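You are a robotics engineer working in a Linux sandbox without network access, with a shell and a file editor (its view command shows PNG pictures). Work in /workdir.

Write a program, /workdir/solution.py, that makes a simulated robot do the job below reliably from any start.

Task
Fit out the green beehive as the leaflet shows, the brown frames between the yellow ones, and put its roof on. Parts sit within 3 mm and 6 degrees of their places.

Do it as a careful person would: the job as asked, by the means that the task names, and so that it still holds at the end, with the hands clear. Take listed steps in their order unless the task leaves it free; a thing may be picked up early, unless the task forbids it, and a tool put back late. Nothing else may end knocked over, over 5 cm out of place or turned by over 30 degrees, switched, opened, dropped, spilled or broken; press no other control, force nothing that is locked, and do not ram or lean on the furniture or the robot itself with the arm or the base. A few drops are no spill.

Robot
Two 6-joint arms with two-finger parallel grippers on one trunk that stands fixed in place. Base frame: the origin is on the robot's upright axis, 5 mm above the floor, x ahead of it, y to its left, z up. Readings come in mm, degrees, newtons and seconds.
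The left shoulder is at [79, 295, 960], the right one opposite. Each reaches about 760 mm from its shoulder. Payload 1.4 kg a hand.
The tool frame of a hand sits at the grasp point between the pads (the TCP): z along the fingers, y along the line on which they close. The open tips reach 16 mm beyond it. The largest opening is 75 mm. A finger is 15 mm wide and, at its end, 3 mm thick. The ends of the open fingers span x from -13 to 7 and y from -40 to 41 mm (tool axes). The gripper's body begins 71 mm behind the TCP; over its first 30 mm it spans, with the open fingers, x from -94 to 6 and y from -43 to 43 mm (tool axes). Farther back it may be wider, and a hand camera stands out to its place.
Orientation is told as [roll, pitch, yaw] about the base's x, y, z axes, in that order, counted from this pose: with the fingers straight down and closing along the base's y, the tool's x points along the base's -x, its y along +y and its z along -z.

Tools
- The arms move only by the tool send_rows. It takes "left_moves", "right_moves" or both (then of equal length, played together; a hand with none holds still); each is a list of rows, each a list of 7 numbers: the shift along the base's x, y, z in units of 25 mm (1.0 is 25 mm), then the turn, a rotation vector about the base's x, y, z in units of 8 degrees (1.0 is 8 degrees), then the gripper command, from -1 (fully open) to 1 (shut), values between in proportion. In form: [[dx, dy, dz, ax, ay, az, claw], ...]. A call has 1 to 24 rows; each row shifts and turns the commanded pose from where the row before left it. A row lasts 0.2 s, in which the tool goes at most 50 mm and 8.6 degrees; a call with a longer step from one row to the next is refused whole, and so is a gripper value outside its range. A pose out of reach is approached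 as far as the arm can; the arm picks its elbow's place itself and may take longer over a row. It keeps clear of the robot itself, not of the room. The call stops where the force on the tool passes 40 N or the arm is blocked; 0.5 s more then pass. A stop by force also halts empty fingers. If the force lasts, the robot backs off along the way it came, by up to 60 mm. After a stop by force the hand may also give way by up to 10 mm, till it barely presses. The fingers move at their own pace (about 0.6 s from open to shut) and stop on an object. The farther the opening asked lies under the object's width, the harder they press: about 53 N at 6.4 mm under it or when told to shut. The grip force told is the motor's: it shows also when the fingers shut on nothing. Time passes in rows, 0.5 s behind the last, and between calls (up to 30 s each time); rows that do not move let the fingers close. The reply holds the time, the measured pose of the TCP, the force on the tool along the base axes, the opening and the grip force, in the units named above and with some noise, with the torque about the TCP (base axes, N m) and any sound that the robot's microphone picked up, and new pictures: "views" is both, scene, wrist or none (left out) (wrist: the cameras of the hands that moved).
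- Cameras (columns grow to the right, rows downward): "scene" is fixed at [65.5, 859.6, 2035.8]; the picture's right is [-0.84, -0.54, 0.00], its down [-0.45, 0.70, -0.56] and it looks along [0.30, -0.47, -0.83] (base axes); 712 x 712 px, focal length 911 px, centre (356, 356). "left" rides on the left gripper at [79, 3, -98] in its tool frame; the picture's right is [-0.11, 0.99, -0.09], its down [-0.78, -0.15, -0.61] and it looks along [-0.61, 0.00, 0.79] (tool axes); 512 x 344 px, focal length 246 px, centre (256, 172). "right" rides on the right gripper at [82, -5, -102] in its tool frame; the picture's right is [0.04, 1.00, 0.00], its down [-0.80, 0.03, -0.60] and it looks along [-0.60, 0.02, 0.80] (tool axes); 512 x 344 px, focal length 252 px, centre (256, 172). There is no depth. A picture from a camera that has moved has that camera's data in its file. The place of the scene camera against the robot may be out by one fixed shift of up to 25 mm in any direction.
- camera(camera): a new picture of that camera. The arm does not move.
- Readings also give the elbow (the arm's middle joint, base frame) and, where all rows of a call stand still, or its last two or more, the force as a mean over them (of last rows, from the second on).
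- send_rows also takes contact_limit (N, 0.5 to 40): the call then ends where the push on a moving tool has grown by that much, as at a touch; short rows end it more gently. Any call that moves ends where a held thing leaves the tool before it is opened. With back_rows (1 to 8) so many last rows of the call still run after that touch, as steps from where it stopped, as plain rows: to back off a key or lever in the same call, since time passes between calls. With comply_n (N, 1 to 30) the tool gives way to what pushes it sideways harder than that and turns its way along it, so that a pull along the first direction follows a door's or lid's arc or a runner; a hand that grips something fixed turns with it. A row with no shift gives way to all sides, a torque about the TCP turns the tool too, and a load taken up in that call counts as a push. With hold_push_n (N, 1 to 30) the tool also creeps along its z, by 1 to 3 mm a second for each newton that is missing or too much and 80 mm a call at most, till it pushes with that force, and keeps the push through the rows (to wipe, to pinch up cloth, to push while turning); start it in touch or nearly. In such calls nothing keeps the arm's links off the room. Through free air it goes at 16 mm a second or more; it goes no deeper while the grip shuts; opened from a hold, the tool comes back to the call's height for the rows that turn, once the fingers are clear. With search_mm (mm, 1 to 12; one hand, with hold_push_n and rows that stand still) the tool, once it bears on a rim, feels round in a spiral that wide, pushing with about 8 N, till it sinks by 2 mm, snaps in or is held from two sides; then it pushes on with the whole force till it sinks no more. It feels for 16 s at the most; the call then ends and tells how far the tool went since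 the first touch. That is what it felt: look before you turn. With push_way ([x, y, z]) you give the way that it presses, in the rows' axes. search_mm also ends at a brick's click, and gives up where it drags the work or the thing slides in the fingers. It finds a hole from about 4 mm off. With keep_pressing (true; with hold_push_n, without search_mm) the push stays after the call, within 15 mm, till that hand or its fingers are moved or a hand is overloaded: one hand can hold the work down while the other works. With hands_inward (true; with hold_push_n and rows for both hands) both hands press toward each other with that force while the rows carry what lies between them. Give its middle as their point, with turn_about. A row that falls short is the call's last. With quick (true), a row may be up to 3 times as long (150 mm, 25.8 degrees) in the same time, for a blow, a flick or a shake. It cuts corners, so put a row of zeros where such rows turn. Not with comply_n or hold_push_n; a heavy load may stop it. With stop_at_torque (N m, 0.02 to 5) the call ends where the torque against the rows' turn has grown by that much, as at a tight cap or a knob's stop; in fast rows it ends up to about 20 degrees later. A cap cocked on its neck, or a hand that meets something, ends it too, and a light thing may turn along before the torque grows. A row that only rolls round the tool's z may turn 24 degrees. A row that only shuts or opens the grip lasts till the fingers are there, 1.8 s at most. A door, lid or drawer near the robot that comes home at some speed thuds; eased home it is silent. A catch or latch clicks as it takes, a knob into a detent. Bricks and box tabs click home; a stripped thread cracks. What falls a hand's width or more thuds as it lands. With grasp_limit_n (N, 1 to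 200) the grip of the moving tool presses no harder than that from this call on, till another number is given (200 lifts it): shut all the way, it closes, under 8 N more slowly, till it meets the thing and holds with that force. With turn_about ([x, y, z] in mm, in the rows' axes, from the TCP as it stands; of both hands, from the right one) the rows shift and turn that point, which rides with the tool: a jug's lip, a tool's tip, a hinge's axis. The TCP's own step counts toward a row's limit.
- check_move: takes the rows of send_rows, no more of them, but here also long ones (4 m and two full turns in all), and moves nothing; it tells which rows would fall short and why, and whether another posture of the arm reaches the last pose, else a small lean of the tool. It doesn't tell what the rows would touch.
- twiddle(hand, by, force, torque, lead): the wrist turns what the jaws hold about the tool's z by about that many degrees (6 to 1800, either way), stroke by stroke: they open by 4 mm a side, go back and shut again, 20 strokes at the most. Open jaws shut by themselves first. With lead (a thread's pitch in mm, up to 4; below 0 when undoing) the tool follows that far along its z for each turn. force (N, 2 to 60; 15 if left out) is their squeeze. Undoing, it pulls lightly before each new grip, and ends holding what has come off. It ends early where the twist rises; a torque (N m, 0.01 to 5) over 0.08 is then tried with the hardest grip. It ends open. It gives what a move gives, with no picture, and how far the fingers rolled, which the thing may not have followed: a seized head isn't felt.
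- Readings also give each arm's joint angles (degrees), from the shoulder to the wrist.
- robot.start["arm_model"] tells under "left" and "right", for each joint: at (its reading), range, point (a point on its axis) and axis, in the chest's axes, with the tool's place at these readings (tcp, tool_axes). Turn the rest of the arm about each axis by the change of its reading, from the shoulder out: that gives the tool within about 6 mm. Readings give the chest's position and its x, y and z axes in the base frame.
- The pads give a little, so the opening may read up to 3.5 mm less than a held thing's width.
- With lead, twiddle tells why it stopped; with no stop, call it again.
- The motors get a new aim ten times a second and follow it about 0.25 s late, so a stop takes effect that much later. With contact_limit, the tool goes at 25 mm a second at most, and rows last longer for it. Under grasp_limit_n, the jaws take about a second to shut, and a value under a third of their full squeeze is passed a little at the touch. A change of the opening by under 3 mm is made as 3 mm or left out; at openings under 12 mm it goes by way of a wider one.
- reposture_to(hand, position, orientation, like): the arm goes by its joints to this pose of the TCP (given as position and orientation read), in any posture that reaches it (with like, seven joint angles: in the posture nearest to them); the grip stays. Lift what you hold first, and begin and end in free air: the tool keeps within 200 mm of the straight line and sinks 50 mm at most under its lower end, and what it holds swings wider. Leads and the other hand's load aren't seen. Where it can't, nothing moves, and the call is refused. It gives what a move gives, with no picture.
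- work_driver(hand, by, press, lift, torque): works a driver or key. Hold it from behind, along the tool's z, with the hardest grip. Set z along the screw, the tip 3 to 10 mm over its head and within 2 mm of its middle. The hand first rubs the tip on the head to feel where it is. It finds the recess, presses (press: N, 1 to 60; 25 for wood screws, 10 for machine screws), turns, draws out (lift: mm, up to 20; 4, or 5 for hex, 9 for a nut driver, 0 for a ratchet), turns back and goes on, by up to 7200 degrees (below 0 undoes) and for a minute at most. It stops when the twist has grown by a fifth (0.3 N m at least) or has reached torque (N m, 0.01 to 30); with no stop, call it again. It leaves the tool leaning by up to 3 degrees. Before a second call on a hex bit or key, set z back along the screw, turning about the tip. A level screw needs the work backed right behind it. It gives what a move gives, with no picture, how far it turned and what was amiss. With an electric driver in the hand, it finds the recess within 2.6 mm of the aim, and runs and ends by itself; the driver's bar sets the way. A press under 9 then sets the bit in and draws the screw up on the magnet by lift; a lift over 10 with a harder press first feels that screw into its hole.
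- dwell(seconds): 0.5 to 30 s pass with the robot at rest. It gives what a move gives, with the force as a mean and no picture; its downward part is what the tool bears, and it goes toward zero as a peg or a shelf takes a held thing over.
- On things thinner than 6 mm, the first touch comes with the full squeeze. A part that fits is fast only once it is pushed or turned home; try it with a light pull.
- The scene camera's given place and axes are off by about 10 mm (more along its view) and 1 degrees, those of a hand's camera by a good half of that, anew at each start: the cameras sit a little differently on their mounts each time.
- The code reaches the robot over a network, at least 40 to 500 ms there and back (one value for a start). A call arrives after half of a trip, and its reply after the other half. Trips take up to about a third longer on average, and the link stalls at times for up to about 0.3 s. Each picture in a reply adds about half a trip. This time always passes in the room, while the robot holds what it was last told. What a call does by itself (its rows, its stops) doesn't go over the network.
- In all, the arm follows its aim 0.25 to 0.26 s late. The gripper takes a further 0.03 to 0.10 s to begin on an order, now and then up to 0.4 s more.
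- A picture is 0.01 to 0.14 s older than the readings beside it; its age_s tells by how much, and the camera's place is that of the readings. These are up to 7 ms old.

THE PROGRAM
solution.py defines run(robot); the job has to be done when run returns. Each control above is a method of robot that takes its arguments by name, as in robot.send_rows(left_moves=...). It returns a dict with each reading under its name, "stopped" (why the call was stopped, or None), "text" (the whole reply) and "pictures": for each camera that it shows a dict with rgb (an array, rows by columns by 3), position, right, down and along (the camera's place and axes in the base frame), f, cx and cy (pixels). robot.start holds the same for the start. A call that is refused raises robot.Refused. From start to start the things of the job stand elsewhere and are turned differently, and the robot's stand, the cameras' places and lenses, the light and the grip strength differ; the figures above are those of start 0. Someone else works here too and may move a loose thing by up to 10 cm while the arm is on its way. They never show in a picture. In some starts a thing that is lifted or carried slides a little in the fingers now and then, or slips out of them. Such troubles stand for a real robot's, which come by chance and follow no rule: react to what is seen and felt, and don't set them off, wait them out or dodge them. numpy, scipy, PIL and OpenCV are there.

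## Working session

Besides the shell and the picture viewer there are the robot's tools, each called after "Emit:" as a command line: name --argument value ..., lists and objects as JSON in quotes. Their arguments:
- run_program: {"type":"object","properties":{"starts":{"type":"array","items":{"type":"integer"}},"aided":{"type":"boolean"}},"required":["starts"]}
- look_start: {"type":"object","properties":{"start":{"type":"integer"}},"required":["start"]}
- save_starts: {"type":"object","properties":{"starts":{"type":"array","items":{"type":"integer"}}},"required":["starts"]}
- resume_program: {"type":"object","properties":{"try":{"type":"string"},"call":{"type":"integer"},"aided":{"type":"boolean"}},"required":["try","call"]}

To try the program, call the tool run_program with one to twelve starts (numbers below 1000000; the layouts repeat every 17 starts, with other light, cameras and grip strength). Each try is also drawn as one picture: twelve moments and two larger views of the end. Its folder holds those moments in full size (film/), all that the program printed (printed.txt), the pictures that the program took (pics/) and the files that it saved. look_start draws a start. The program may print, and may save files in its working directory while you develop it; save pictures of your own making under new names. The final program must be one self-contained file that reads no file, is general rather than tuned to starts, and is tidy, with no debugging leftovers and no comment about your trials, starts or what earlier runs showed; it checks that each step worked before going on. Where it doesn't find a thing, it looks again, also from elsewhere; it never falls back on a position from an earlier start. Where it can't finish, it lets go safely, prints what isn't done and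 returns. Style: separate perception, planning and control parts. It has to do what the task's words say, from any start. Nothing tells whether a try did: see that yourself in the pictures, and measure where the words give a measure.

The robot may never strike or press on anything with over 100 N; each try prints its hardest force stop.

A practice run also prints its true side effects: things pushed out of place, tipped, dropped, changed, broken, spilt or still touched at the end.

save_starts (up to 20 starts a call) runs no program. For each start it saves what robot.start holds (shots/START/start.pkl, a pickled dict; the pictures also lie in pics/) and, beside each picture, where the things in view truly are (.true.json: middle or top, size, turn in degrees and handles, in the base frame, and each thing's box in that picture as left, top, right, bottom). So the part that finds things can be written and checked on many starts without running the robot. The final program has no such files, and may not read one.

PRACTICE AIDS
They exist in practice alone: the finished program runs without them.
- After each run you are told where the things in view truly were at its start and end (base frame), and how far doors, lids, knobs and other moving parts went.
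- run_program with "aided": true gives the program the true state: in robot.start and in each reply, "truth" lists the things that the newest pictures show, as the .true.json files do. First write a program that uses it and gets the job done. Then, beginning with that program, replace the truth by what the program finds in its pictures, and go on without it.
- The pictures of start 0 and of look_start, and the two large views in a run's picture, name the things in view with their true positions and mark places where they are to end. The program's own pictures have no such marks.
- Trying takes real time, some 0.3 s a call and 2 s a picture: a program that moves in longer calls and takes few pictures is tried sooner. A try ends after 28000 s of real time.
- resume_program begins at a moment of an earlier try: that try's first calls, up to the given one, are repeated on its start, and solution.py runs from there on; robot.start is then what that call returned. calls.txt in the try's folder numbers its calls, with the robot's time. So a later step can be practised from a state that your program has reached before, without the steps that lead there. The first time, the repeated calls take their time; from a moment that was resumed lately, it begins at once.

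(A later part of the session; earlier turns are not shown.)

```bash
cd /workdir; sed -n 1,330p src/e_planning.py
```

```text
# ======================================================================================================
# Planning: room to move
# ======================================================================================================

LINK_BALL_COUNT = sum(len(balls) for balls in LINK_BALLS.values())
UPPER_ARM_COUNT = len(LINK_BALLS[1])
OUTWARD = np.array([[np.cos(angle), np.sin(angle), -0.45] for angle in np.arange(-40, 61, 20) * DEG])


class Room:
    """Tells how near an arm, with what it holds, comes to anything else.

    `poses` overrides where things are (None: nowhere). `load` is the held thing and its pose in the tool.
    In transit the other arm counts too, and the height over the table counts only in part, which keeps
    the way above things that somebody may have moved.
    """

    FAR = 40.0

    def __init__(self, world, arm, gap, load=None, poses=None, in_transit=False):
        self.arm, self.gap = arm, gap
        poses = {**{thing: thing.pose for thing in world.known()}, **(poses or {})}
        self.things = [(thing, inverse(pose)) for thing, pose in poses.items()
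                       if pose is not None and not (load and thing is load[0])]
        self.load = carry(load[1], load[0].skin) if load else None
        self.trunk = carry(world.base.pose, TRUNK + [[-18], [18]])
        self.shoulder = carry(arm.foot.pose, np.outer((-60, -25, 5), Z))
        other = world.other(arm)
        self.other = other.balls(other.posture.joints, other.posture.gap) if in_transit else None
        self.height_share = 0.25 if in_transit else 1
        self.near_edge = world.table[:, 0].min() - 10
        # What stands behind the kit is unknown, so a leaning fence keeps the arm over the kit.
        self.fence = (np.vstack([world.table, (450, 600), (450, -600)]) @ OUTWARD[:, :2].T).max(0) + 70

    def from_things(self, points, radii):
        gaps = np.minimum(points[..., 2] * self.height_share, (self.fence - points @ OUTWARD.T).min(-1))
        gaps = np.minimum(gaps, outside(np.abs(points - self.trunk.mean(0)) - np.ptp(self.trunk, axis=0) / 2))
        gaps = np.minimum(gaps, self.FAR + radii)
        for thing, back in self.things:
            shape, local = thing.shape, carry(back, points) / thing.scale
            near = (np.abs(local - shape.middle) - (shape.bounds[1] - shape.middle)).max(-1) * thing.scale < gaps
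            gaps[near] = np.minimum(gaps[near], shape.distance(local[near]) * thing.scale)
        return gaps - radii

    def clearance(self, joints):
        """The least distance for each row of joint angles; bulky parts count as a little bigger."""
        middles, radii = self.arm.balls(joints, self.gap)
        bulky = radii > 13
        gaps = self.from_things(middles[:, UPPER_ARM_COUNT:], (radii + 4 * bulky)[UPPER_ARM_COUNT:]).min(1)
        hand = bulky & (np.arange(len(radii)) >= LINK_BALL_COUNT) | (np.arange(len(radii)) == LINK_BALL_COUNT)
        spots, sizes = middles[:, hand], radii[hand]
        if self.load is not None:
            load = carry(self.arm.frames(joints)[:, 6], self.load)
            gaps = np.minimum(gaps, self.from_things(load, 0).min(1))
            gaps = np.minimum(gaps, load[..., 0].mean(1) - self.near_edge)
            spots, sizes = np.concatenate([spots, load[:, ::4]], 1), np.r_[sizes, np.zeros(len(self.load[::4]))]
        own = np.concatenate([middles[:, :UPPER_ARM_COUNT], np.tile(self.shoulder, (len(joints), 1, 1))], 1)
        gaps = np.minimum(gaps, ball_gaps(spots, sizes, own, np.full(own.shape[1], 50)))
        if self.other is not None:
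            spots = np.concatenate([spots, middles[:, :LINK_BALL_COUNT]], 1)
            gaps = np.minimum(gaps, ball_gaps(spots, np.r_[sizes, radii[:LINK_BALL_COUNT]], *self.other))
        return gaps


def ball_gaps(middles, radii, other_middles, other_radii):
    squares = (middles ** 2).sum(-1)[..., None] + (other_middles ** 2).sum(-1)[..., None, :] \
        - 2 * middles @ other_middles.swapaxes(-1, -2)
    return (np.sqrt(np.abs(squares)) - radii[:, None] - other_radii).min((-1, -2))


def find_path(room, start, goal, random, margin):
    """Corners of a way through joint space that keeps the margin, except close to its ends; or None."""
    levers = np.array([550, 550, 400, 260, 200, 140])
    at_ends = np.minimum(room.clearance(np.array([start, goal])), margin) - 2

    def free_part(first, last):
        steps = np.linspace(first, last, int(length((last - first) * levers) / 20) + 2)
        needed = (at_ends + margin ** 2 / 5000 * length((steps[:, None] - [start, goal]) * levers)).min(1)
        return steps[np.logical_and.accumulate(room.clearance(steps) >= np.minimum(needed, margin))]

    def joins(first, last):
        steps = free_part(first, last)
        return len(steps) > 0 and np.allclose(steps[-1], last)

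    def nearest(tree, joints):
        return min(tree, key=lambda branch: length((branch[-1] - joints) * levers))

    def shortened(corners):
        last = next((i for i in range(len(corners) - 1, 1, -1) if joins(corners[0], corners[i])), 1)
        return corners if len(corners) == 1 else [corners[0]] + shortened(corners[last:])

    if joins(start, goal):
        return [start, goal]
    trees = [[start]], [[goal]]
    for attempt in range(300):
        spread = min(0.06 + 0.008 * attempt, 0.6)
        target = start + (goal - start) * random.random() + spread * (random.normal(size=6) - (0, 0.7, 0.7, 0, 0, 0))
        target = np.clip(target, JOINT_LOW + 4 * DEG, JOINT_HIGH - 4 * DEG)
        side = attempt % 2
        branch = nearest(trees[side], target)
        steps = free_part(branch[-1], target)
        if len(steps) > 1:
            trees[side].append(branch + [steps[-1]])
            halves = [trees[side][-1], nearest(trees[1 - side], steps[-1])]
            if joins(steps[-1], halves[1][-1]):
                return shortened(halves[side] + halves[1 - side][::-1])
    return None


def short_of_end(corners, distance):
    """The way as far as where the tool comes within `distance` of its end; only its start if that is near."""
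    end = link_frames(corners[-1])[6, :3, 3]
    for index in reversed(range(len(corners) - 1)):
        steps = np.linspace(corners[index], corners[index + 1], 40)
        far = steps[length(link_frames(steps)[:, 6, :3, 3] - end) > distance]
        if len(far):
            return corners[:index + 1] + [far[-1]] * bool(length(far[-1] - far[0]) > 8 * DEG)
    return corners[:1]


# ======================================================================================================
# Planning: the leaflet's steps
# ======================================================================================================

@dataclass
class Gate:
    """A narrow opening that a part enters at `distance` before its place.

    The section that enters lies `depth` behind the part's leading face. It has `play` to either side
    along the two axes across the way. Over an open `porch` it enters higher by so much, and is then lowered.
    """
    distance: float
    play: tuple
    depth: float = 0.0
    porch: float = 0.0


def ear_gates(depth):
    """A part that hangs by two ears passes the rim of the box, and then two pairs of spacers."""
    return Gate(23.5, (4, 1.3), depth), Gate(6.7, (1.1, 4), depth)


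@dataclass(eq=False)
class Seat:
    """Where a part belongs on its host, and the straight way in, which is `depth` long.

    A part that runs in guides may wedge there. It leans from the wall within its play, to give the hand room.
    A part that stops short is pushed down with each of `pushes` newtons in turn. A stage ends with the last
    part that goes in before a cover.
    """
    part: str
    host: str
    place: tuple
    depth: float
    gates: tuple
    way_out: tuple = (0, 0, 1)
    guided: bool = False
    pushes: tuple = (0, 2, 5)
    ends_stage: bool = False

    @property
    def tight(self):
        return max(self.pushes) > 10

    def pose(self, world):
        host = world[self.host]
        return host.pose @ placed(np.multiply(self.place, host.scale)) @ turned(0, 2 * DEG * self.guided)

    def pose_for(self, part, world):
        """The seat's pose at the heading that is nearest to the part's."""
        return max(self.pose(world) @ HANDLING[self.part].turns, key=lambda pose: pose[:3, 0] @ part.pose[:3, 0])

    def holds(self, part, world, allowance=2.5):
        """Whether the part sits in this seat."""
        miss = inverse(self.pose_for(part, world)) @ part.pose
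        middle = part.shape.middle * part.scale
        turn = twist_of(miss)[3:] * (1, 1, HANDLING[self.part].headings < 3)
        return length(carry(miss, middle[None])[0] - middle) < allowance and length(turn) < 5 * DEG

    def has_taken(self, part, world):
        """Whether the part has passed the last gate."""
        misses = carry(part.pose, part.corners) - carry(self.pose_for(part, world), part.corners)
        way_out = unit(self.exit(world))
        return (misses @ way_out).max() < self.gates[-1].distance * part.scale - 2 * (1 + self.gates[-1].porch) \
            and length(np.cross(misses.mean(0), way_out)) < 4.5

    def exit(self, world):
        """From its place to where the part is clear of its host."""
        host = world[self.host]
        return host.pose[:3, :3] @ self.way_out * (self.depth * host.scale + 18)


SLIDE_WAY = dict(depth=38, gates=(Gate(37.4, (0.9, 1.1)),), guided=True, pushes=(0, 0.5, 2, 5))
PLUG_WAY = dict(depth=8.4, gates=(Gate(8.4, (0.85, 0.85)),), pushes=(5, 10, 16, 22, 27))
FRAME_GATES = (Gate(91.9, (6, 5)), *ear_gates(91.9))
SEATS = [
    Seat('landing board', 'hive', (ENTRANCE_X, FRONT - 26, 7.8), 32.3, (Gate(32.3, (0.8, 3), porch=2.4),), (0, -1, 0),
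         guided=True, pushes=(0, 0, 0)),
    Seat('entrance slide', 'hive', (ENTRANCE_X, FRONT - 2.4, 21.8), **SLIDE_WAY),
    Seat('vent slide', 'hive', (VENT_X, FRONT - 2.4, 21.8), **SLIDE_WAY),
    Seat('feeder', 'hive', (79.3, 0, 49), 93.5, (Gate(86, (4, 6)), Gate(70, (4, 3.8)), *ear_gates(70))),
    Seat('float', 'feeder', (0, 0, 4.3), 89, (Gate(79.4, (2.1, 2.5)),)),
    Seat('excluder', 'hive', (40.3, 0, 15.7), 127, (Gate(103.3, (5, 1.5)), *ear_gates(103.3))),
    Seat('brood frame', 'hive', (-21.9, 0, 27.1), 115.4, FRAME_GATES),
    Seat('brood frame', 'hive', (-56, 0, 27.1), 115.4, FRAME_GATES),
    Seat('honey frame', 'hive', (12.2, 0, 27.1), 115.4, FRAME_GATES),
    Seat('honey frame', 'hive', (-90, 0, 27.1), 115.4, FRAME_GATES, ends_stage=True),
    Seat('crown board', 'hive', (0, 0, 134.9), 7.6, (Gate(7.6, (1.3, 1.1)),)),
    Seat('feed bung', 'crown board', FEED_HOLE + (-0.9,), **PLUG_WAY),
    Seat('cell plug', 'crown board', CELL_HOLE + (-0.9,), **PLUG_WAY, ends_stage=True),
    Seat('roof', 'hive', (0, 0, 131.8), 29.2, (Gate(10.7, (2.4, 2.4)),), ends_stage=True),
]


# ======================================================================================================
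# Planning: grasps and regrasps
# ======================================================================================================

@dataclass
class Pinch:
    """A place at which the pads can hold a part, the line on which they close, and the width there."""
    point: tuple
    across: np.ndarray
    width: float
    cost: float = 0.0


@dataclass
class Handling:
    """How a part can be held, at how many headings it is alike, its newtons, and whether it stands safely."""
    pinches: list
    headings: int
    weight: float
    stands: bool = True

    @property
    def turns(self):
        return turned(2, np.arange(self.headings) * 2 * np.pi / self.headings)


def bar_pinches(top, width):
    return [Pinch((0, y, top - 4.5), X, width, abs(y) / 25) for y in (0, -18, 18, -33, 33, -41, 41)] \
        + [Pinch((0, y, top - 6.8), Z, 13.6, 6) for y in (-58, 58)]


FRAME_PINCHES = bar_pinches(105.7, 17.8) + [Pinch((0, y, 60), X, 17.8, 3) for y in (-42, 42)]
SLIDE_PINCHES = [Pinch((0, -14, 52), X, 13.4), Pinch((0, 0, 51), X, 40, 1.5), Pinch((0, 0, 12), X, 40, 1.5),
                 Pinch((0, 0, 9), Y, 4.1, 0.5), Pinch((0, -10, 53), Y, 23.9, 0.5)]
HANDLING = {
    'hive': Handling([Pinch((x, FRONT + 3.3, 135), Y, 6.7, abs(x) / 20) for x in (-73, -39, -5, 28, 58)]
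                     + [Pinch((x, FRONT + 3.3, 141), Y, 6.7, 3) for x in (-39, -5, 28)], 1, 0),
    'rack': Handling([Pinch((x, 59.7, 106), Y, 8.6, abs(x) / 20) for x in (-76, -38, 0, 38, 76)]
                     + [Pinch((x, 59.7, 70), X, 9, 4) for x in (-92.5, 92.5)], 2, 0),
    'holder': Handling([Pinch((x, 4.9, 20), Y, 17.4, abs(x) / 20) for x in (-45, 0, 45)], 1, 0),
    'landing board': Handling([Pinch((0, -21, 17.5), X, 29.2), Pinch((0, -21.2, 16), Y, 9.6)]
                              + [Pinch((x, 0, 5), Y, 52, 6) for x in (-26, 26)], 1, 0.2),
    'entrance slide': Handling(SLIDE_PINCHES, 1, 0.15, stands=False),
    'vent slide': Handling(SLIDE_PINCHES, 1, 0.15, stands=False),
    'feeder': Handling([Pinch((22.2, y, 72), X, 2, abs(y) / 30) for y in (-15, 0, 15)]
                       + [Pinch((0, 58, 76.8), Z, 13.7, 6), Pinch((0, 36, 30), X, 46.4, 4)], 2, 0.75),
    'float': Handling([Pinch((0, 0, 67), turned(2, angle * DEG)[:3, 0], 11.8) for angle in range(0, 180, 15)], 2, 0.15),
    'excluder': Handling(bar_pinches(116.8, 12), 2, 0.35, stands=False),
    'brood frame': Handling(FRAME_PINCHES, 2, 0.7, stands=False),
    'honey frame': Handling(FRAME_PINCHES, 2, 0.85, stands=False),
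    'crown board': Handling([Pinch((0, 0, 19.5), X, 43.5), Pinch((0, 0, 19.5), Y, 15.3)], 1, 1.4),
    'feed bung': Handling([Pinch((0, 0, 19), X, 39.3)], 24, 0.15),
    'cell plug': Handling([Pinch((0, 0, 19), X, 30.5)], 24, 0.1),
    'roof': Handling([Pinch((x, 0, 52.5), Y, 16, x / 10) for x in (0, 15, 30)], 2, 3.6),
}


@dataclass
class Grip:
    """A hand at a part: the tool's pose in the part's frame, and the width between the pads."""
    arm: ArmModel
    tool: np.ndarray
    width: float
    cost: float = 0.0

    def resembles(self, other, spacing):
        return self.arm is other.arm and np.abs((self.tool - other.tool) / (1, 1, 1, 50)).max() < spacing

    def balls(self):
        """The open hand in the part's frame, with room to spare."""
        balls = gripper_balls(self.width + 12, self.arm.camera_mount[:3, 3])
        return carry(self.tool, balls[:, :3]), 1.4 * balls[:, 3]


@dataclass
class Move:
    """Take the part with `grip` and bring it to `pose`: into its seat, onto or along the table, or to a taker."""
    part: Thing
    grip: Grip
    pose: np.ndarray
    cost: float
    seat: Seat = None
    taker: Grip = None
    hauled: bool = False


def all_grips(arm, part):
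    grips = []
    for pinch in HANDLING[part.name].pinches:
        for across in (pinch.across, -pinch.across):
            down = -Z if abs(across[2]) < 0.5 else Y
            upright = placed(np.multiply(pinch.point, part.scale), np.c_[np.cross(across, down), across, down])
            grips += [Grip(arm, tool, pinch.width * part.scale, pinch.cost)
                      for tool in upright @ turned(1, np.arange(-180, 180, 4) * DEG) @ placed(-PAD_MIDDLE)]
    balls = {width: gripper_balls(width + 6, arm.camera_mount[:3, 3]) for width in {grip.width for grip in grips}}
    return [grip for grip in grips if (part.shape.distance(carry(grip.tool, balls[grip.width][:, :3]) / part.scale)
                                       * part.scale > balls[grip.width][:, 3]).all()]


def backed_off(tools, distance=45, rising=1.0):
    """Where open fingers are after they have left a part backward and upward, along their pads."""
    up = Z - tools[..., :3, 1] * tools[..., 2:3, 1]
    back = -tools[..., :3, 2] * (0.01 + tools[..., 2:3, 2] ** 2)
    return placed(distance * unit(rising * up + back)) @ tools


def posture_cost(joints):
    """Joints near their limits cost, and so does a stretched elbow, with which the arm cannot move finely."""
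    room, stretch = joint_room(joints) / DEG, np.maximum(0, 60 - joints[..., 2] / DEG)
    return np.where(room > 3, np.maximum(0, 16 - room) ** 2 / 50 + stretch ** 2 / 600, np.inf)


def in_sight(eye, points, scene, middles, radii):
    """Which points neither the things of the scene nor some balls hide from an eye."""
```

```bash
cd /workdir; sed -n 330,609p src/e_planning.py
```

```text
    """Which points neither the things of the scene nor some balls hide from an eye."""
    rays, depths = unit(points - eye), length(points - eye)
    nearest = np.clip((middles - eye) @ rays.T, 0, depths)[..., None] * rays + eye
    past_balls = (length(nearest - middles[:, None]) > radii[:, None] + 4).all(0)
    return past_balls & (cast_rays(eye, rays, scene)[0] > depths - 3)


def cost_of(option):
    return option.cost


def least_cost(options):
    return min(map(cost_of, options), default=np.inf)


def varied(grips, spacing, count):
    """The cheapest grips of each arm, without those that are much like a cheaper one."""
    chosen = {grip.arm: [] for grip in grips}
    for grip in sorted(grips, key=cost_of):
        if len(chosen[grip.arm]) < count and not any(grip.resembles(other, spacing) for other in chosen[grip.arm]):
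            chosen[grip.arm].append(grip)
    return sum(chosen.values(), [])


class Planner:
    """Chooses the hand and the grip for a part, and a regrasp where no one grip will do."""

    REGRASP_COST = 5.0
    SET_DOWN = 30 * Z

    def __init__(self, world):
        self.world = world
        self.random = np.random.default_rng(0)
        self.failures = []  # the moves that went wrong
        self.first_poses = {}  # of the things that may still be hauled

    def order(self):
        """The seats in the leaflet's order. Its two slides share a step, so one that stands loose can go first."""
        def in_slot(seat):
            slide = self.world[seat.part]
            return slide.parent is None or abs(slide.local_pose[1, 3] - 4.9) < 4

        return SEATS[:1] + sorted(SEATS[1:3], key=in_slot) + SEATS[3:]

    def next_move(self, parts, seat):
        """The best Move toward the seat for one of the parts, or None."""
        givers = {part: self._givers(part) for part in parts}
        moves = [move for part in parts for move in self._into_seat(givers[part], part, seat)]
        if least_cost(moves) > self.REGRASP_COST + 4:
            part = min(parts, key=lambda part: least_cost(givers[part]))
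            grips = self._grips(part)
            givers, last = varied(givers[part], 0.15, 40), self._into_seat(grips, part, seat)
            moves += self._regrasps(part, givers, last)
            moves = moves or self._regrasps(part, givers, self._regrasps(part, varied(grips, 0.4, 120), last))
        return min(moves, key=cost_of, default=None)

    def put_away(self, part):
        """A Move that sets the held part on the table, or else on whatever is under it."""
        arm, holders = part.parent, self._givers(part)
        poses = placed(np.outer(np.arange(0, 400, 3), -Z)) @ part.pose
        joints = np.nan_to_num(arm.joints_for(poses @ holders[0].tool))
        gaps = Room(self.world, arm, arm.posture.gap, (part, part.local_pose)).clearance(joints)
        lowest = poses[max(np.argmin((gaps > 0) & (joint_room(joints) > 0)) - 1, 0)]
        return min(self._by_table(part, holders, holders), key=cost_of, default=Move(part, holders[0], lowest, 0))

    def picking_cost(self, part):
        return least_cost(self._givers(part))

    def placing_cost(self, part, seat):
        return least_cost(self._into_seat(self._grips(part), part, seat))

    def haul(self, things, rating):
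        """A Move that hauls one of the things a little way, so that `rating` gives much less; or None."""
        options, enough = [], rating() - 2
        self.world.note_table()
        for thing in set(things) & set(self.first_poses):
            for pose in self._places_near(thing):
                with self.world.supposing(thing, pose):
                    options.append((rating(), thing, pose))
        for cost, thing, pose in sorted(options, key=lambda option: option[0])[:10]:
            grips = varied(self._givers(thing), 0.15, 15) if cost < enough else []
            with self.world.supposing(thing, pose):
                moves = [Move(thing, grip, pose, grip.cost + self._rate_tools(
                    grip.arm, grip.width, (pose @ grip.tool)[None], thing, 0 * Z)[0], hauled=True) for grip in grips]
            if np.isfinite(least_cost(moves)):
                return min(moves, key=cost_of)
        return None

    def _places_near(self, thing):
        """Free poses a little way off, none of which has the thing much farther from where it first stood."""
        world, first, middle = self.world, self.first_poses[thing], placed(thing.middle)
        shifts = placed(turned(2, np.arange(0, 360, 30) * DEG)[:, :3, 0] * 36)
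        poses = (shifts[:, None] @ middle @ turned(2, np.array([-14, 0, 14]) * DEG) @ inverse(middle) @ thing.pose)
        poses = poses.reshape(-1, 4, 4)
        strayed, strays = twist_of(inverse(first) @ thing.pose), twist_of(inverse(first) @ poses)
        poses = poses[(length(strays[:, :3]) < max(40, length(strayed[:3]))) & (np.abs(strays[:, 5]) < 20 * DEG)]

        def tightness(pose):
            return max(-8, world.overhang(carry(pose, thing.corners)).max() - 25, *world.overlaps(thing, pose).values())

        now = max([-8, *world.overlaps(thing, thing.pose).values()])
        return [pose for pose in poses if all(tightness(step) < now + 2 for step in between(thing.pose, pose, 3)[1:])]

    def lift(self, part):
        """The way that frees a part from what it rests in."""
        for seat in SEATS:
            if seat.part == part.name and part.parent is self.world[seat.host]:
                return seat.exit(self.world)
        low = carry(part.pose, part.skin)[:, 2].min()
        tops = [carry(host.pose, host.corners)[:, 2].max() for host in part.stack[1:]]
        return Z * max(max(tops, default=0) - low + 16, 40)

    def opening(self, grip, part):
        """The gap at which the fingers have the most room, beside the part and beside its neighbours."""
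        joints = grip.arm.joints_for(np.array([backed_off(part.pose @ grip.tool, way) for way in (0, 12, 30)]))
        gaps = np.minimum(grip.width + np.array([5, 8, 12, 16, 22]), FULL_GAP)
        return max(gaps, key=lambda gap: min((gap - grip.width) / 2, 1 + np.nanmin(
            Room(self.world, grip.arm, gap, poses={part: None}).clearance(joints), initial=Room.FAR)))

    def _outlooks(self, room, spot, eyes, margin):
        """The free postures that put the arm's camera at one of the eyes, turned to the spot; and those eyes."""
        along = unit(spot - eyes)
        right = unit(np.cross(along, self.random.normal(size=eyes.shape)))
        cameras = placed(eyes, np.stack([right, np.cross(along, right), along], -1)) @ turned(0, -20 * DEG)
        joints = room.arm.joints_for(cameras @ inverse(room.arm.camera_mount))
        good = np.flatnonzero(joint_room(joints) > 5 * DEG)[:600]
        if len(good):
            good = good[room.clearance(joints[good]) > margin]
        return joints[good], eyes[good]

    def viewpoints(self, arm, spot, count=3):
        """High postures from which the arm's camera sees the spot, each from another side."""
        load = self.world.held_by(arm)
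        room = Room(self.world, arm, arm.posture.gap, load and (load, load.local_pose), in_transit=True)
        eyes = spot * (1, 1, 0) + self.random.normal(size=(2500, 3)) * (130, 130, 30) + (-60, 0, 370)
        joints, eyes = self._outlooks(room, spot, eyes, 35)
        scene, back = [(thing, thing.pose) for thing in self.world.known() if thing is not load], unit(eyes - spot)
        worth, chosen = back[:, 2] ** 2 * np.where(cast_rays(spot + 20 * Z, back, scene)[0] > 1e3, 1, 0.3), []
        while len(chosen) < count and worth.max(initial=0) > 0:
            chosen.append(joints[worth.argmax()])
            worth *= np.minimum(length(back - back[worth.argmax()]) / 0.8, 1)
        return chosen

    def lookout(self, move):
        """A posture from which the idle arm sees the part go into its seat across the other camera's view."""
        part, worker, arm = move.part, move.grip.arm, self.world.other(move.grip.arm)
        poses = placed(np.outer((0, 0.25, 0.6, 1), move.seat.exit(self.world))) @ move.pose
        tools = poses @ inverse(part.local_pose)
        middles, radii = worker.balls(np.nan_to_num(worker.joints_for(np.r_[tools, backed_off(tools[:1])])), FULL_GAP)
        room = Room(self.world, arm, arm.posture.gap, in_transit=True)
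        room.other = np.vstack(middles[:, radii > 7]), np.tile(radii[radii > 7], len(middles)) * 1.4
        spot = carry(tools[1], PAD_MIDDLE[None])[0] - 25 * Z
        backs = unit(self.random.normal(size=(9000, 3)) * (1, 1, 0.3) + 1.1 * Z)
        joints, eyes = self._outlooks(room, spot, spot + backs * self.random.uniform(200, 520, (9000, 1)), 38)
        aside = length(np.cross(unit(eyes - spot), unit((tools[1] @ worker.camera_mount)[:3, 3] - spot)))
        worth = aside ** 2 / np.maximum(length(eyes - spot), 200 + part.shape.radius)
        best = np.argsort(-worth)[:160]
        scene = [(thing, thing.pose) for thing in self.world.known() if thing is not part]
        points = carry(poses[1], part.shape.edge_points[::12] * part.scale)
        worth = [worth[i] * in_sight(eyes[i], points, scene, middles[1], radii).mean() for i in best]
        return joints[best[np.argmax(worth)]] if worth else None

    def _rate(self, grips, part, pose, way_out):
        """For each grip: the cost of moving the part between `pose` and `way_out`, and its best heading."""
        turns = HANDLING[part.name].turns
        tools = pose @ turns[:, None] @ np.array([grip.tool for grip in grips])
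        costs = np.full(tools.shape[:2], np.inf)
        for arm, width in {(grip.arm, grip.width) for grip in grips}:
            some = np.array([grip.arm is arm and grip.width == width for grip in grips])
            costs[:, some] = self._rate_tools(arm, width, tools[:, some].reshape(-1, 4, 4), part,
                                              way_out).reshape(len(turns), -1)
        return [(grip, grip.cost + cost, turn) for grip, cost, turn in zip(grips, costs.min(0), turns[costs.argmin(0)])
                if np.isfinite(cost)]

    def _rate_tools(self, arm, width, tools, part, way_out):
        shares = np.linspace(0, 1, 2 + int(length(way_out) / 45))
        joints = arm.joints_for(np.concatenate([placed(shares[:, None, None] * way_out) @ tools, [backed_off(tools)]]))
        costs = posture_cost(joints).max(0)
        some = np.isfinite(costs)
        if some.any():
            room = Room(self.world, arm, width + 3, poses={part: None})
            gaps = room.clearance(joints[:, some].reshape(-1, 6)).reshape(len(joints), -1)
            costs[some] += np.interp(gaps.min(0), (-1.3, -0.2, 2, 4, 6), (12, 4.8, 2, 0.5, 0), left=np.inf) \
                + np.maximum(0, 15 - gaps[-2:].min(0)) / 8
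        looking_down = -(tools @ arm.camera_mount)[:, 2, 2]
        return costs + 2 * (0.8 - np.minimum(looking_down, 0.8)) ** 2

    def _wary(self, grip, part):
        """A grip costs the more, the more often its like has failed."""
        count = sum(move.part is part and grip.resembles(move.grip, 0.25) for move in self.failures)
        return replace(grip, cost=grip.cost + count ** 2)

    def _grips(self, part):
        return [self._wary(grip, part) for arm in self.world.arms.values() for grip in all_grips(arm, part)]

    def _givers(self, part):
        """The grips with which the part can be taken from where it is."""
        if isinstance(part.parent, ArmModel):
            return [self._wary(Grip(part.parent, inverse(part.local_pose), part.parent.posture.gap + 1), part)]
        return [replace(grip, tool=turn @ grip.tool, cost=cost)
                for grip, cost, turn in self._rate(self._grips(part), part, part.pose, self.lift(part))]

    def _into_seat(self, grips, part, seat):
        pose = seat.pose(self.world)
        return [Move(part, grip, pose @ turn, cost, seat)
                for grip, cost, turn in grips and self._rate(grips, part, pose, seat.exit(self.world))]

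    def _regrasps(self, part, givers, next_moves):
        """Moves of the givers after which one of the next moves can begin."""
        handling, moves = HANDLING[part.name], []
        takers = varied([replace(move.grip, cost=move.cost) for move in next_moves], 0.15, 3 + 36 // handling.headings)
        takers = [replace(grip, tool=turn @ grip.tool) for grip in takers for turn in handling.turns]
        if givers and takers:
            moves = self._by_table(part, givers, takers) if handling.stands else []
            moves = moves or [move for arm in self.world.arms.values() for move in self._by_hand(
                part, [grip for grip in givers if grip.arm is arm], [grip for grip in takers if grip.arm is not arm])]
        return moves

    @staticmethod
    def _reach(grips, poses, retreats=(0,)):
        """The cost of the arm's posture for each pose of a part (rows) and each grip (columns)."""
        back = placed(np.outer(retreats, -Z))[:, None]
        return np.transpose([grip.cost + posture_cost(grip.arm.joints_for(poses @ grip.tool @ back)).max(0)
                             for grip in grips])

    def free_places(self, part):
        """Upright poses on the table that are clear of everything else, and how cramped each is."""
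        world = self.world
        spots = grid(*(np.arange(low, high, 30) for low, high in WORK_AREA.T), [0])
        poses = placed(spots)[:, None] @ turned(2, np.arange(0, 360, 20) * DEG)
        poses = self.random.permutation(poses.reshape(-1, 4, 4))
        outline = grid(*np.linspace(*part.shape.bounds[:, :2], 7).T, [3]) * part.scale
        poses = poses[world.overhang(poses[:, :3, 3]) < -20 - 0.15 * part.shape.radius]
        overhang, gaps = world.overhang(carry(poses, part.corners)).max(1), np.full(len(poses), 60.0)
        for thing in set(world.known()) - {part}:
            local = carry(inverse(thing.middle_pose) @ poses, outline)
            gaps = np.minimum(gaps, outside(np.abs(local) - np.ptp(thing.corners, axis=0) / 2).min(1))
        return poses[gaps > 18][:2500], ((60 - gaps) / 30 + np.maximum(overhang, 0) / 20)[gaps > 18][:2500]

    def _by_table(self, part, givers, takers):
        """Regrasps for which the part is set down."""
        poses, cramped = self.free_places(part)
        rough, moves = cramped + sum(self._reach(grips, poses).min(1) for grips in (givers, takers)), []
        for tried, i in enumerate(np.argsort(rough)[:min(60, np.isfinite(rough).sum())]):
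            taking = [cost for _, cost, _ in self._rate(takers, part, poses[i], self.SET_DOWN)]
            moves += [Move(part, grip, poses[i] @ turn, cost + min(taking) + cramped[i] + self.REGRASP_COST)
                      for grip, cost, turn in taking and self._rate(givers, part, poses[i], self.SET_DOWN)]
            if moves and tried > 8:
                break
        return moves

    def _by_hand(self, part, givers, takers):
        """Hand-overs in the free air between the arms."""
        if not givers or not takers:
            return []
        count = 1200 + 3000 // len(givers)
        draws = self.random.normal(size=(count, 6)) * (35, 50, 45, 0.7, 0.7, 0) + (375, 0, 230, 0, 0, 0)
        poses = moved(draws) @ turned(2, self.random.uniform(0, 2 * np.pi, count)) @ placed(-part.shape.middle)
        taking = self._reach(takers, poses, (0, 70)) + (length(draws[:, 3:]) + (draws[:, 2] - 200) / 80)[:, None]
        hands, moves = [taker.balls() for taker in takers], []
        for giver, giving in zip(givers, self._reach(givers, poses, (0, 70)).T):
            apart = np.array([ball_gaps(*giver.balls(), *hand) for hand in hands])
            costs = giving[:, None] + taking + np.where(apart > 2, np.maximum(0, 15 - apart) / 3, np.inf)
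            for i in np.argsort(costs.min(1))[:4 + 60 // len(givers)]:
                taker = takers[costs[i].argmin()]
                if np.isfinite(costs[i].min()) and self._can_meet(part, poses[i], (giver, taker)):
                    moves.append(Move(part, giver, poses[i], costs[i].min() + self.REGRASP_COST, taker=taker))
                    break
        return moves

    def _can_meet(self, part, pose, grips):
        arms = []
        for grip in grips:
            joints = grip.arm.joints_for(np.array([backed_off(pose @ grip.tool, way, 0) for way in (0, 70)]))
            room = Room(self.world, grip.arm, grip.width + 12, (part, inverse(grip.tool)))
            if room.clearance(joints).min() < 25:
                return False
            arms.append(grip.arm.balls(joints[0], grip.width + 12))
        return all(ball_gaps(middles[:LINK_BALL_COUNT], radii[:LINK_BALL_COUNT], *other) > 25
                   for (middles, radii), other in (arms, arms[::-1]))
```

```bash
cd /workdir; cat src/b_shapes.py
```

```text
# ======================================================================================================
# Models: the kit
# ======================================================================================================

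# Looks of each material as (log brightness, log red/green, log green/blue): the mean on faces that are
# turned up, the mean on the others, and the spread.
MATERIALS = {
    'table': ((-0.50, 0.14, 0.32), (-0.50, 0.14, 0.32), (0.40, 0.06, 0.08)),
    'black': ((-2.00, 0.03, 0.12), (-2.00, 0.03, 0.12), (0.30, 0.10, 0.12)),
    'robot': ((-1.40, 0.02, 0.03), (-1.40, 0.02, 0.03), (0.45, 0.09, 0.12)),
    'green': ((-0.85, -0.22, 0.46), (-1.05, -0.23, 0.51), (0.50, 0.09, 0.12)),
    'liner': ((-0.70, 0.18, 0.40), (-0.70, 0.18, 0.40), (0.45, 0.09, 0.13)),
    'metal': ((-0.75, -0.02, 0.13), (-0.86, 0.10, 0.30), (0.38, 0.09, 0.12)),
    'lid': ((-0.65, 0.11, 0.17), (-0.78, 0.12, 0.28), (0.30, 0.07, 0.11)),
    'blue': ((-0.75, -0.38, -0.35), (-1.24, -0.34, -0.34), (0.55, 0.20, 0.18)),
    'cork': ((-0.85, 0.38, 0.49), (-1.35, 0.41, 0.52), (0.30, 0.07, 0.11)),
    'handle': ((-0.65, 0.31, 0.45), (-1.15, 0.40, 0.50), (0.28, 0.08, 0.11)),
    'board': ((-0.80, 0.28, 0.22), (-1.55, 0.36, 0.29), (0.30, 0.09, 0.10)),
    'pale': ((-0.15, 0.07, 0.19), (-0.80, 0.20, 0.37), (0.33, 0.07, 0.10)),
    'wood': ((-1.21, 0.33, 0.43), (-1.42, 0.40, 0.47), (0.42, 0.08, 0.13)),
    'dark wood': ((-1.30, 0.36, 0.42), (-1.60, 0.36, 0.38), (0.40, 0.09, 0.16)),
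    'white': ((-0.08, 0.01, 0.03), (-0.65, 0.08, 0.15), (0.28, 0.06, 0.10)),
    'yellow': ((-0.45, 0.11, 0.97), (-1.00, 0.23, 1.04), (0.38, 0.10, 0.26)),
    'brown': ((-0.90, 0.47, 0.33), (-1.50, 0.54, 0.37), (0.35, 0.11, 0.12)),
    'any bar': ((-0.66, 0.29, 0.62), (-1.30, 0.39, 0.70), (0.40, 0.22, 0.36)),
    'comb': ((-0.70, 0.24, 0.48), (-1.20, 0.27, 0.44), (0.58, 0.12, 0.16)),
    'grating': ((-0.50, 0.06, 0.12), (-1.10, 0.15, 0.25), (0.50, 0.10, 0.17)),
    'vent': ((-0.45, 0.04, 0.08), (-1.00, 0.15, 0.26), (0.38, 0.07, 0.11)),
    'orange': ((-0.65, 0.44, 0.82), (-1.20, 0.70, 0.86), (0.28, 0.12, 0.25)),
    'red': ((-0.99, 1.02, 0.13), (-1.55, 1.13, 0.26), (0.32, 0.26, 0.14)),
}
MATERIAL_INDEX = {name: index for index, name in enumerate(MATERIALS)}
BOX, POST, HOLE = range(3)


def box(xs, ys, zs, material):
    low, high = np.sort([xs, ys, zs]).T
    return BOX, low, high, MATERIAL_INDEX[material]


def slab(width, depth, zs, material):
    return box((-width / 2, width / 2), (-depth / 2, depth / 2), zs, material)


def post(diameter, zs, material, at=(0, 0), kind=POST):
    """An upright cylinder; as a HOLE it is bored through the first solid of its shape."""
    half = np.array(BOTH_WAYS) * diameter / 2
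    return (kind,) + box(at[0] + half, at[1] + half, zs, material)[1:]


class Shape:
    """A union of boxes and upright cylinders, with sample points along their edges."""

    SPACING = 2.0

    def __init__(self, solids):
        self.kind, self.low, self.high, self.material = (np.array(column) for column in zip(*solids))
        self.bounds = np.array([self.low.min(0), self.high.max(0)])
        self.middle = self.bounds.mean(0)
        self.core = np.average((self.low + self.high) / 2, 0, np.prod(self.high - self.low, 1))
        self.radius = length(self.bounds[1] - self.middle)
        lines = [line for solid in zip(self.kind, self.low, self.high) for line in self._lines(*solid)]
        self.edge_points, self.edge_ways = (np.vstack(column) for column in zip(*lines))
        hull = np.vstack([points[np.unique(np.r_[0:len(points):8, -1])] for points, _ in lines])
        self.skin = hull[np.unique(np.round(hull / 4), axis=0, return_index=True)[1]]

    def _straight(self, first, last):
        count = max(1, int(length(last - first) / self.SPACING))
        shares = (np.arange(count)[:, None] + 0.9) / (count + 0.8)
        return first + shares * (last - first), np.tile(unit(last - first), (count, 1))

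    def _lines(self, kind, low, high):
        if kind == BOX:
            corners = grid(*zip(low, high))
            return [self._straight(a, b) for a, b in itertools.combinations(corners, 2) if (a != b).sum() == 1]
        radius = (high[0] - low[0]) / 2
        angles = np.linspace(0, 2 * np.pi, int(2 * np.pi * radius / self.SPACING), endpoint=False)
        spokes = np.c_[np.cos(angles), np.sin(angles), 0 * angles]
        return [(np.r_[low[:2] + radius, z] + radius * spokes, np.cross(Z, spokes)) for z in (low[2], high[2])]

    def rests(self):
        """The turns in which the shape can lie on a table, the steadiest first."""
        planes = ConvexHull(self.skin - self.core).equations
        normals, heights = planes[:, :3], -planes[:, 3]
        steady = ((normals * heights[:, None]) @ normals.T < heights + 0.05).all(1)
        round_one, downs = (self.kind == POST).all(), []
        for down in normals[steady][np.argsort(heights[steady])]:
            if all((abs(down[2] - other[2]) if round_one else length(down - other)) > 0.25 for other in downs):
                downs.append(down)
        return [turned(1, np.arccos(np.clip(-z, -1, 1))) @ turned(2, -np.arctan2(y, x)) for x, y, z in downs[:6]]

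    def edges(self, eye):
        """Points and directions of the edges, with the outlines of the cylinders as seen from `eye`."""
        lines = [(self.edge_points, self.edge_ways)]
        for low, high in zip(self.low[self.kind == POST], self.high[self.kind == POST]):
            radius = (high[0] - low[0]) / 2
            away = eye[:2] - low[:2] - radius
            for side in BOTH_WAYS:
                angle = np.arctan2(away[1], away[0]) + side * np.arccos(radius / max(length(away), radius))
                foot = low[:2] + radius * (1 + np.array([np.cos(angle), np.sin(angle)]))
                lines.append(self._straight(np.r_[foot, low[2]], np.r_[foot, high[2]]))
        return [np.vstack(column) for column in zip(*lines)]

    def cast(self, eye, rays):
        """For each ray: how far it goes, and the material and the outward normal where it ends."""
        rays = np.where(np.abs(rays) < 1e-9, 1e-9, rays)
        first, second = ((bound - eye).T[:, None] / rays.T[..., None]
                         for bound in (self.low + 0.02, self.high - 0.02))
        near, far = np.minimum(first, second), np.maximum(first, second)
        for i in np.flatnonzero(self.kind != BOX):
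            away = eye[:2] - (self.low[i, :2] + self.high[i, :2]) / 2
            radius = (self.high[i, 0] - self.low[i, 0]) / 2 + (0.05 if self.kind[i] == HOLE else -0.05)
            a, b = (rays[:, :2] ** 2).sum(1), rays[:, :2] @ away
            square = b * b - a * (away @ away - radius ** 2)
            root = np.where(square > 0, np.sqrt(np.abs(square)), -1e3)
            near[:2, :, i], far[:2, :, i] = (-b - root) / a, (-b + root) / a
        entry = near.max(0)
        for i in np.flatnonzero(self.kind == HOLE):
            inside = (entry[:, 0] >= near[0, :, i]) & (entry[:, 0] <= far[0, :, i])
            entry[inside, 0] = near[0, inside, 0] = far[0, inside, i]
            entry[:, i] = np.inf
        entry[(entry > far.min(0)) | (entry < 0)] = np.inf
        each, solid = np.arange(len(rays)), entry.argmin(1)
        normals = -np.sign(rays) * np.eye(3)[near[:, each, solid].argmax(0)]
        return entry[each, solid], self.material[solid], normals

    def distance(self, points):
        """The signed distance of points from the shape, its holes taken as filled."""
        solid = self.kind != HOLE
        half = (self.high - self.low)[solid] / 2
        offsets = np.abs(points[:, None] - self.low[solid] - half)
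        posts = self.kind[solid] == POST
        offsets[:, posts, 0], offsets[:, posts, 1] = length(offsets[:, posts, :2]), 0
        return outside(offsets - half).min(1)


def outside(excess):
    """The signed distance from a box, given by how much a point exceeds its half sizes."""
    return length(np.maximum(excess, 0)) + np.minimum(excess.max(-1), 0)


# The hive's frame has its origin under the middle of the box, the feeder's end at +x, the front at -y.
FRONT, RIM, LEDGE = -70.0, 142.5, 119.0
ENTRANCE_X, VENT_X = -50.2, 55.4
FEED_HOLE, CELL_HOLE = (79.4, 30.1), (-56.2, 0)


def hive_solids():
    solids = [slab(245.2, 140, (0, 14.1), 'green')]
    spacers = [(-105, -100), (-79.8, -66.1), (-45.8, -32.1), (-11.7, 2.2), (22.2, 33.1), (47.5, 69.2),
               (89.5, 105.5)]
    for side in BOTH_WAYS:
        def pair(a, b, middle=0.0):
            return middle + side * a, middle + side * b
        solids += [box((-122.6, 122.6), pair(63.3, 70), (0, RIM), 'green'),
                   box(pair(116.1, 122.6), (-70, 70), (0, RIM), 'green'),
                   box((-116.1, 116.1), pair(54.1, 63.3), (14.1, LEDGE), 'liner'),
                   box(pair(106.8, 116.1), (-63.3, 63.3), (14.1, 134.9), 'liner'),
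                   box(pair(29.3, 42.2, ENTRANCE_X), (FRONT, FRONT - 32.3), (1.4, 7.2), 'metal'),
                   box(pair(35.8, 42.2, ENTRANCE_X), (FRONT, FRONT - 32.3), (7.2, 14.2), 'metal'),
                   box(pair(29.3, 42.2, ENTRANCE_X), (FRONT, FRONT - 28.1), (14.2, 17.1), 'metal')]
        solids += [box(xs, pair(54.1, 63.3), (LEDGE, 125.7), 'metal') for xs in spacers]
        for x in (ENTRANCE_X, VENT_X):
            solids += [box(pair(20.95, 25.1, x), (FRONT, FRONT - 5.55), (21.2, 59.2), 'metal'),
                       box(pair(16.1, 25.1, x), (FRONT - 5.55, FRONT - 8.2), (21.2, 55.4), 'metal')]
    for x in (ENTRANCE_X, VENT_X):
        solids += [box((x - 25.1, x + 25.1), (FRONT, FRONT - 8.2), (18.4, 21.2), 'metal'),
                   box((x - 13, x + 13), (FRONT, FRONT - 0.2), (23.2, 41.5), 'black')]
    return solids


def rack_solids():
    solids = [slab(194, 128, (0, 4.6), 'wood')]
    for ys in ((-64, -55.4), (55.4, 64)):
        solids.append(box((-97, 97), ys, (92, 112), 'wood'))
        for side in BOTH_WAYS:
            solids.append(box((88 * side, 97 * side), ys, (4.6, 92), 'wood'))
            solids += [box((a * side, b * side), ys, (112, 116.7), 'wood') for a, b in ((8, 27.5), (48.5, 65.5),
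                                                                                       (87, 97))]
    return solids


def feeder_solids():
    solids = [slab(46.4, 100.2, (0, 4.3), 'blue')]
    for side in BOTH_WAYS:
        solids += [box((21.3 * side, 23.2 * side), (-50.1, 50.1), (0, 83.7), 'blue'),
                   box((-23.2, 23.2), (48.3 * side, 50.1 * side), (0, 83.7), 'blue'),
                   box((-8.8, 8.8), (50.1 * side, 61.9 * side), (70, 83.7), 'blue')]
    return solids


def frame_solids(material):
    return [slab(17.8, 123.9, (91.9, 105.7), material), slab(17.7, 97.7, (0, 91.9), 'comb')]


def slide_solids(material):
    return [slab(39.9, 4, (0, 59.9), material), box((-6.7, 6.7), (-21.7, -2), (44.4, 59.5), material)]


SHAPES = {name: Shape(solids) for name, solids in {
    'hive': hive_solids(),
    'rack': rack_solids(),
    'holder': [slab(120, 50, (0, 5.1), 'dark wood'), box((-60, 60), (-3.8, 2.2), (5.1, 28), 'dark wood'),
               box((-60, 60), (7.5, 13.6), (5.1, 28), 'dark wood')],
    'landing board': [slab(70, 52, (0, 5.2), 'white'), box((-14.6, 14.6), (-26, -16.4), (5.2, 21.2), 'white')],
    'entrance slide': slide_solids('yellow'),
    'vent slide': slide_solids('vent'),
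    'feeder': feeder_solids(),
    'float': [slab(38.3, 91.5, (0, 6.7), 'cork'), post(11.8, (6.7, 75), 'handle')],
    'excluder': [slab(12, 124, (103.3, 116.8), 'white'), slab(3.4, 105.1, (0, 103.3), 'grating')],
    'any frame': frame_solids('any bar'),
    'brood frame': frame_solids('brown'),
    'honey frame': frame_solids('yellow'),
    'crown board': [slab(229.5, 124.3, (0, 7.5), 'board'), slab(43.5, 15.3, (7.5, 25.2), 'pale'),
                    post(31.9, (0, 7.5), 'board', FEED_HOLE, HOLE), post(22.9, (0, 7.5), 'board', CELL_HOLE, HOLE)],
    'feed bung': [post(39.6, (8.4, 23.8), 'red'), post(29.8, (0, 8.4), 'red')],
    'cell plug': [post(30.7, (8.4, 23.6), 'orange'), post(21, (0, 8.4), 'orange')],
    'roof': [slab(98.7, 16, (39.5, 60.7), 'handle'), slab(261.6, 156.6, (33.5, 39.5), 'lid'),
             slab(262, 156.8, (0, 33.5), 'green')],
}.items()}
```

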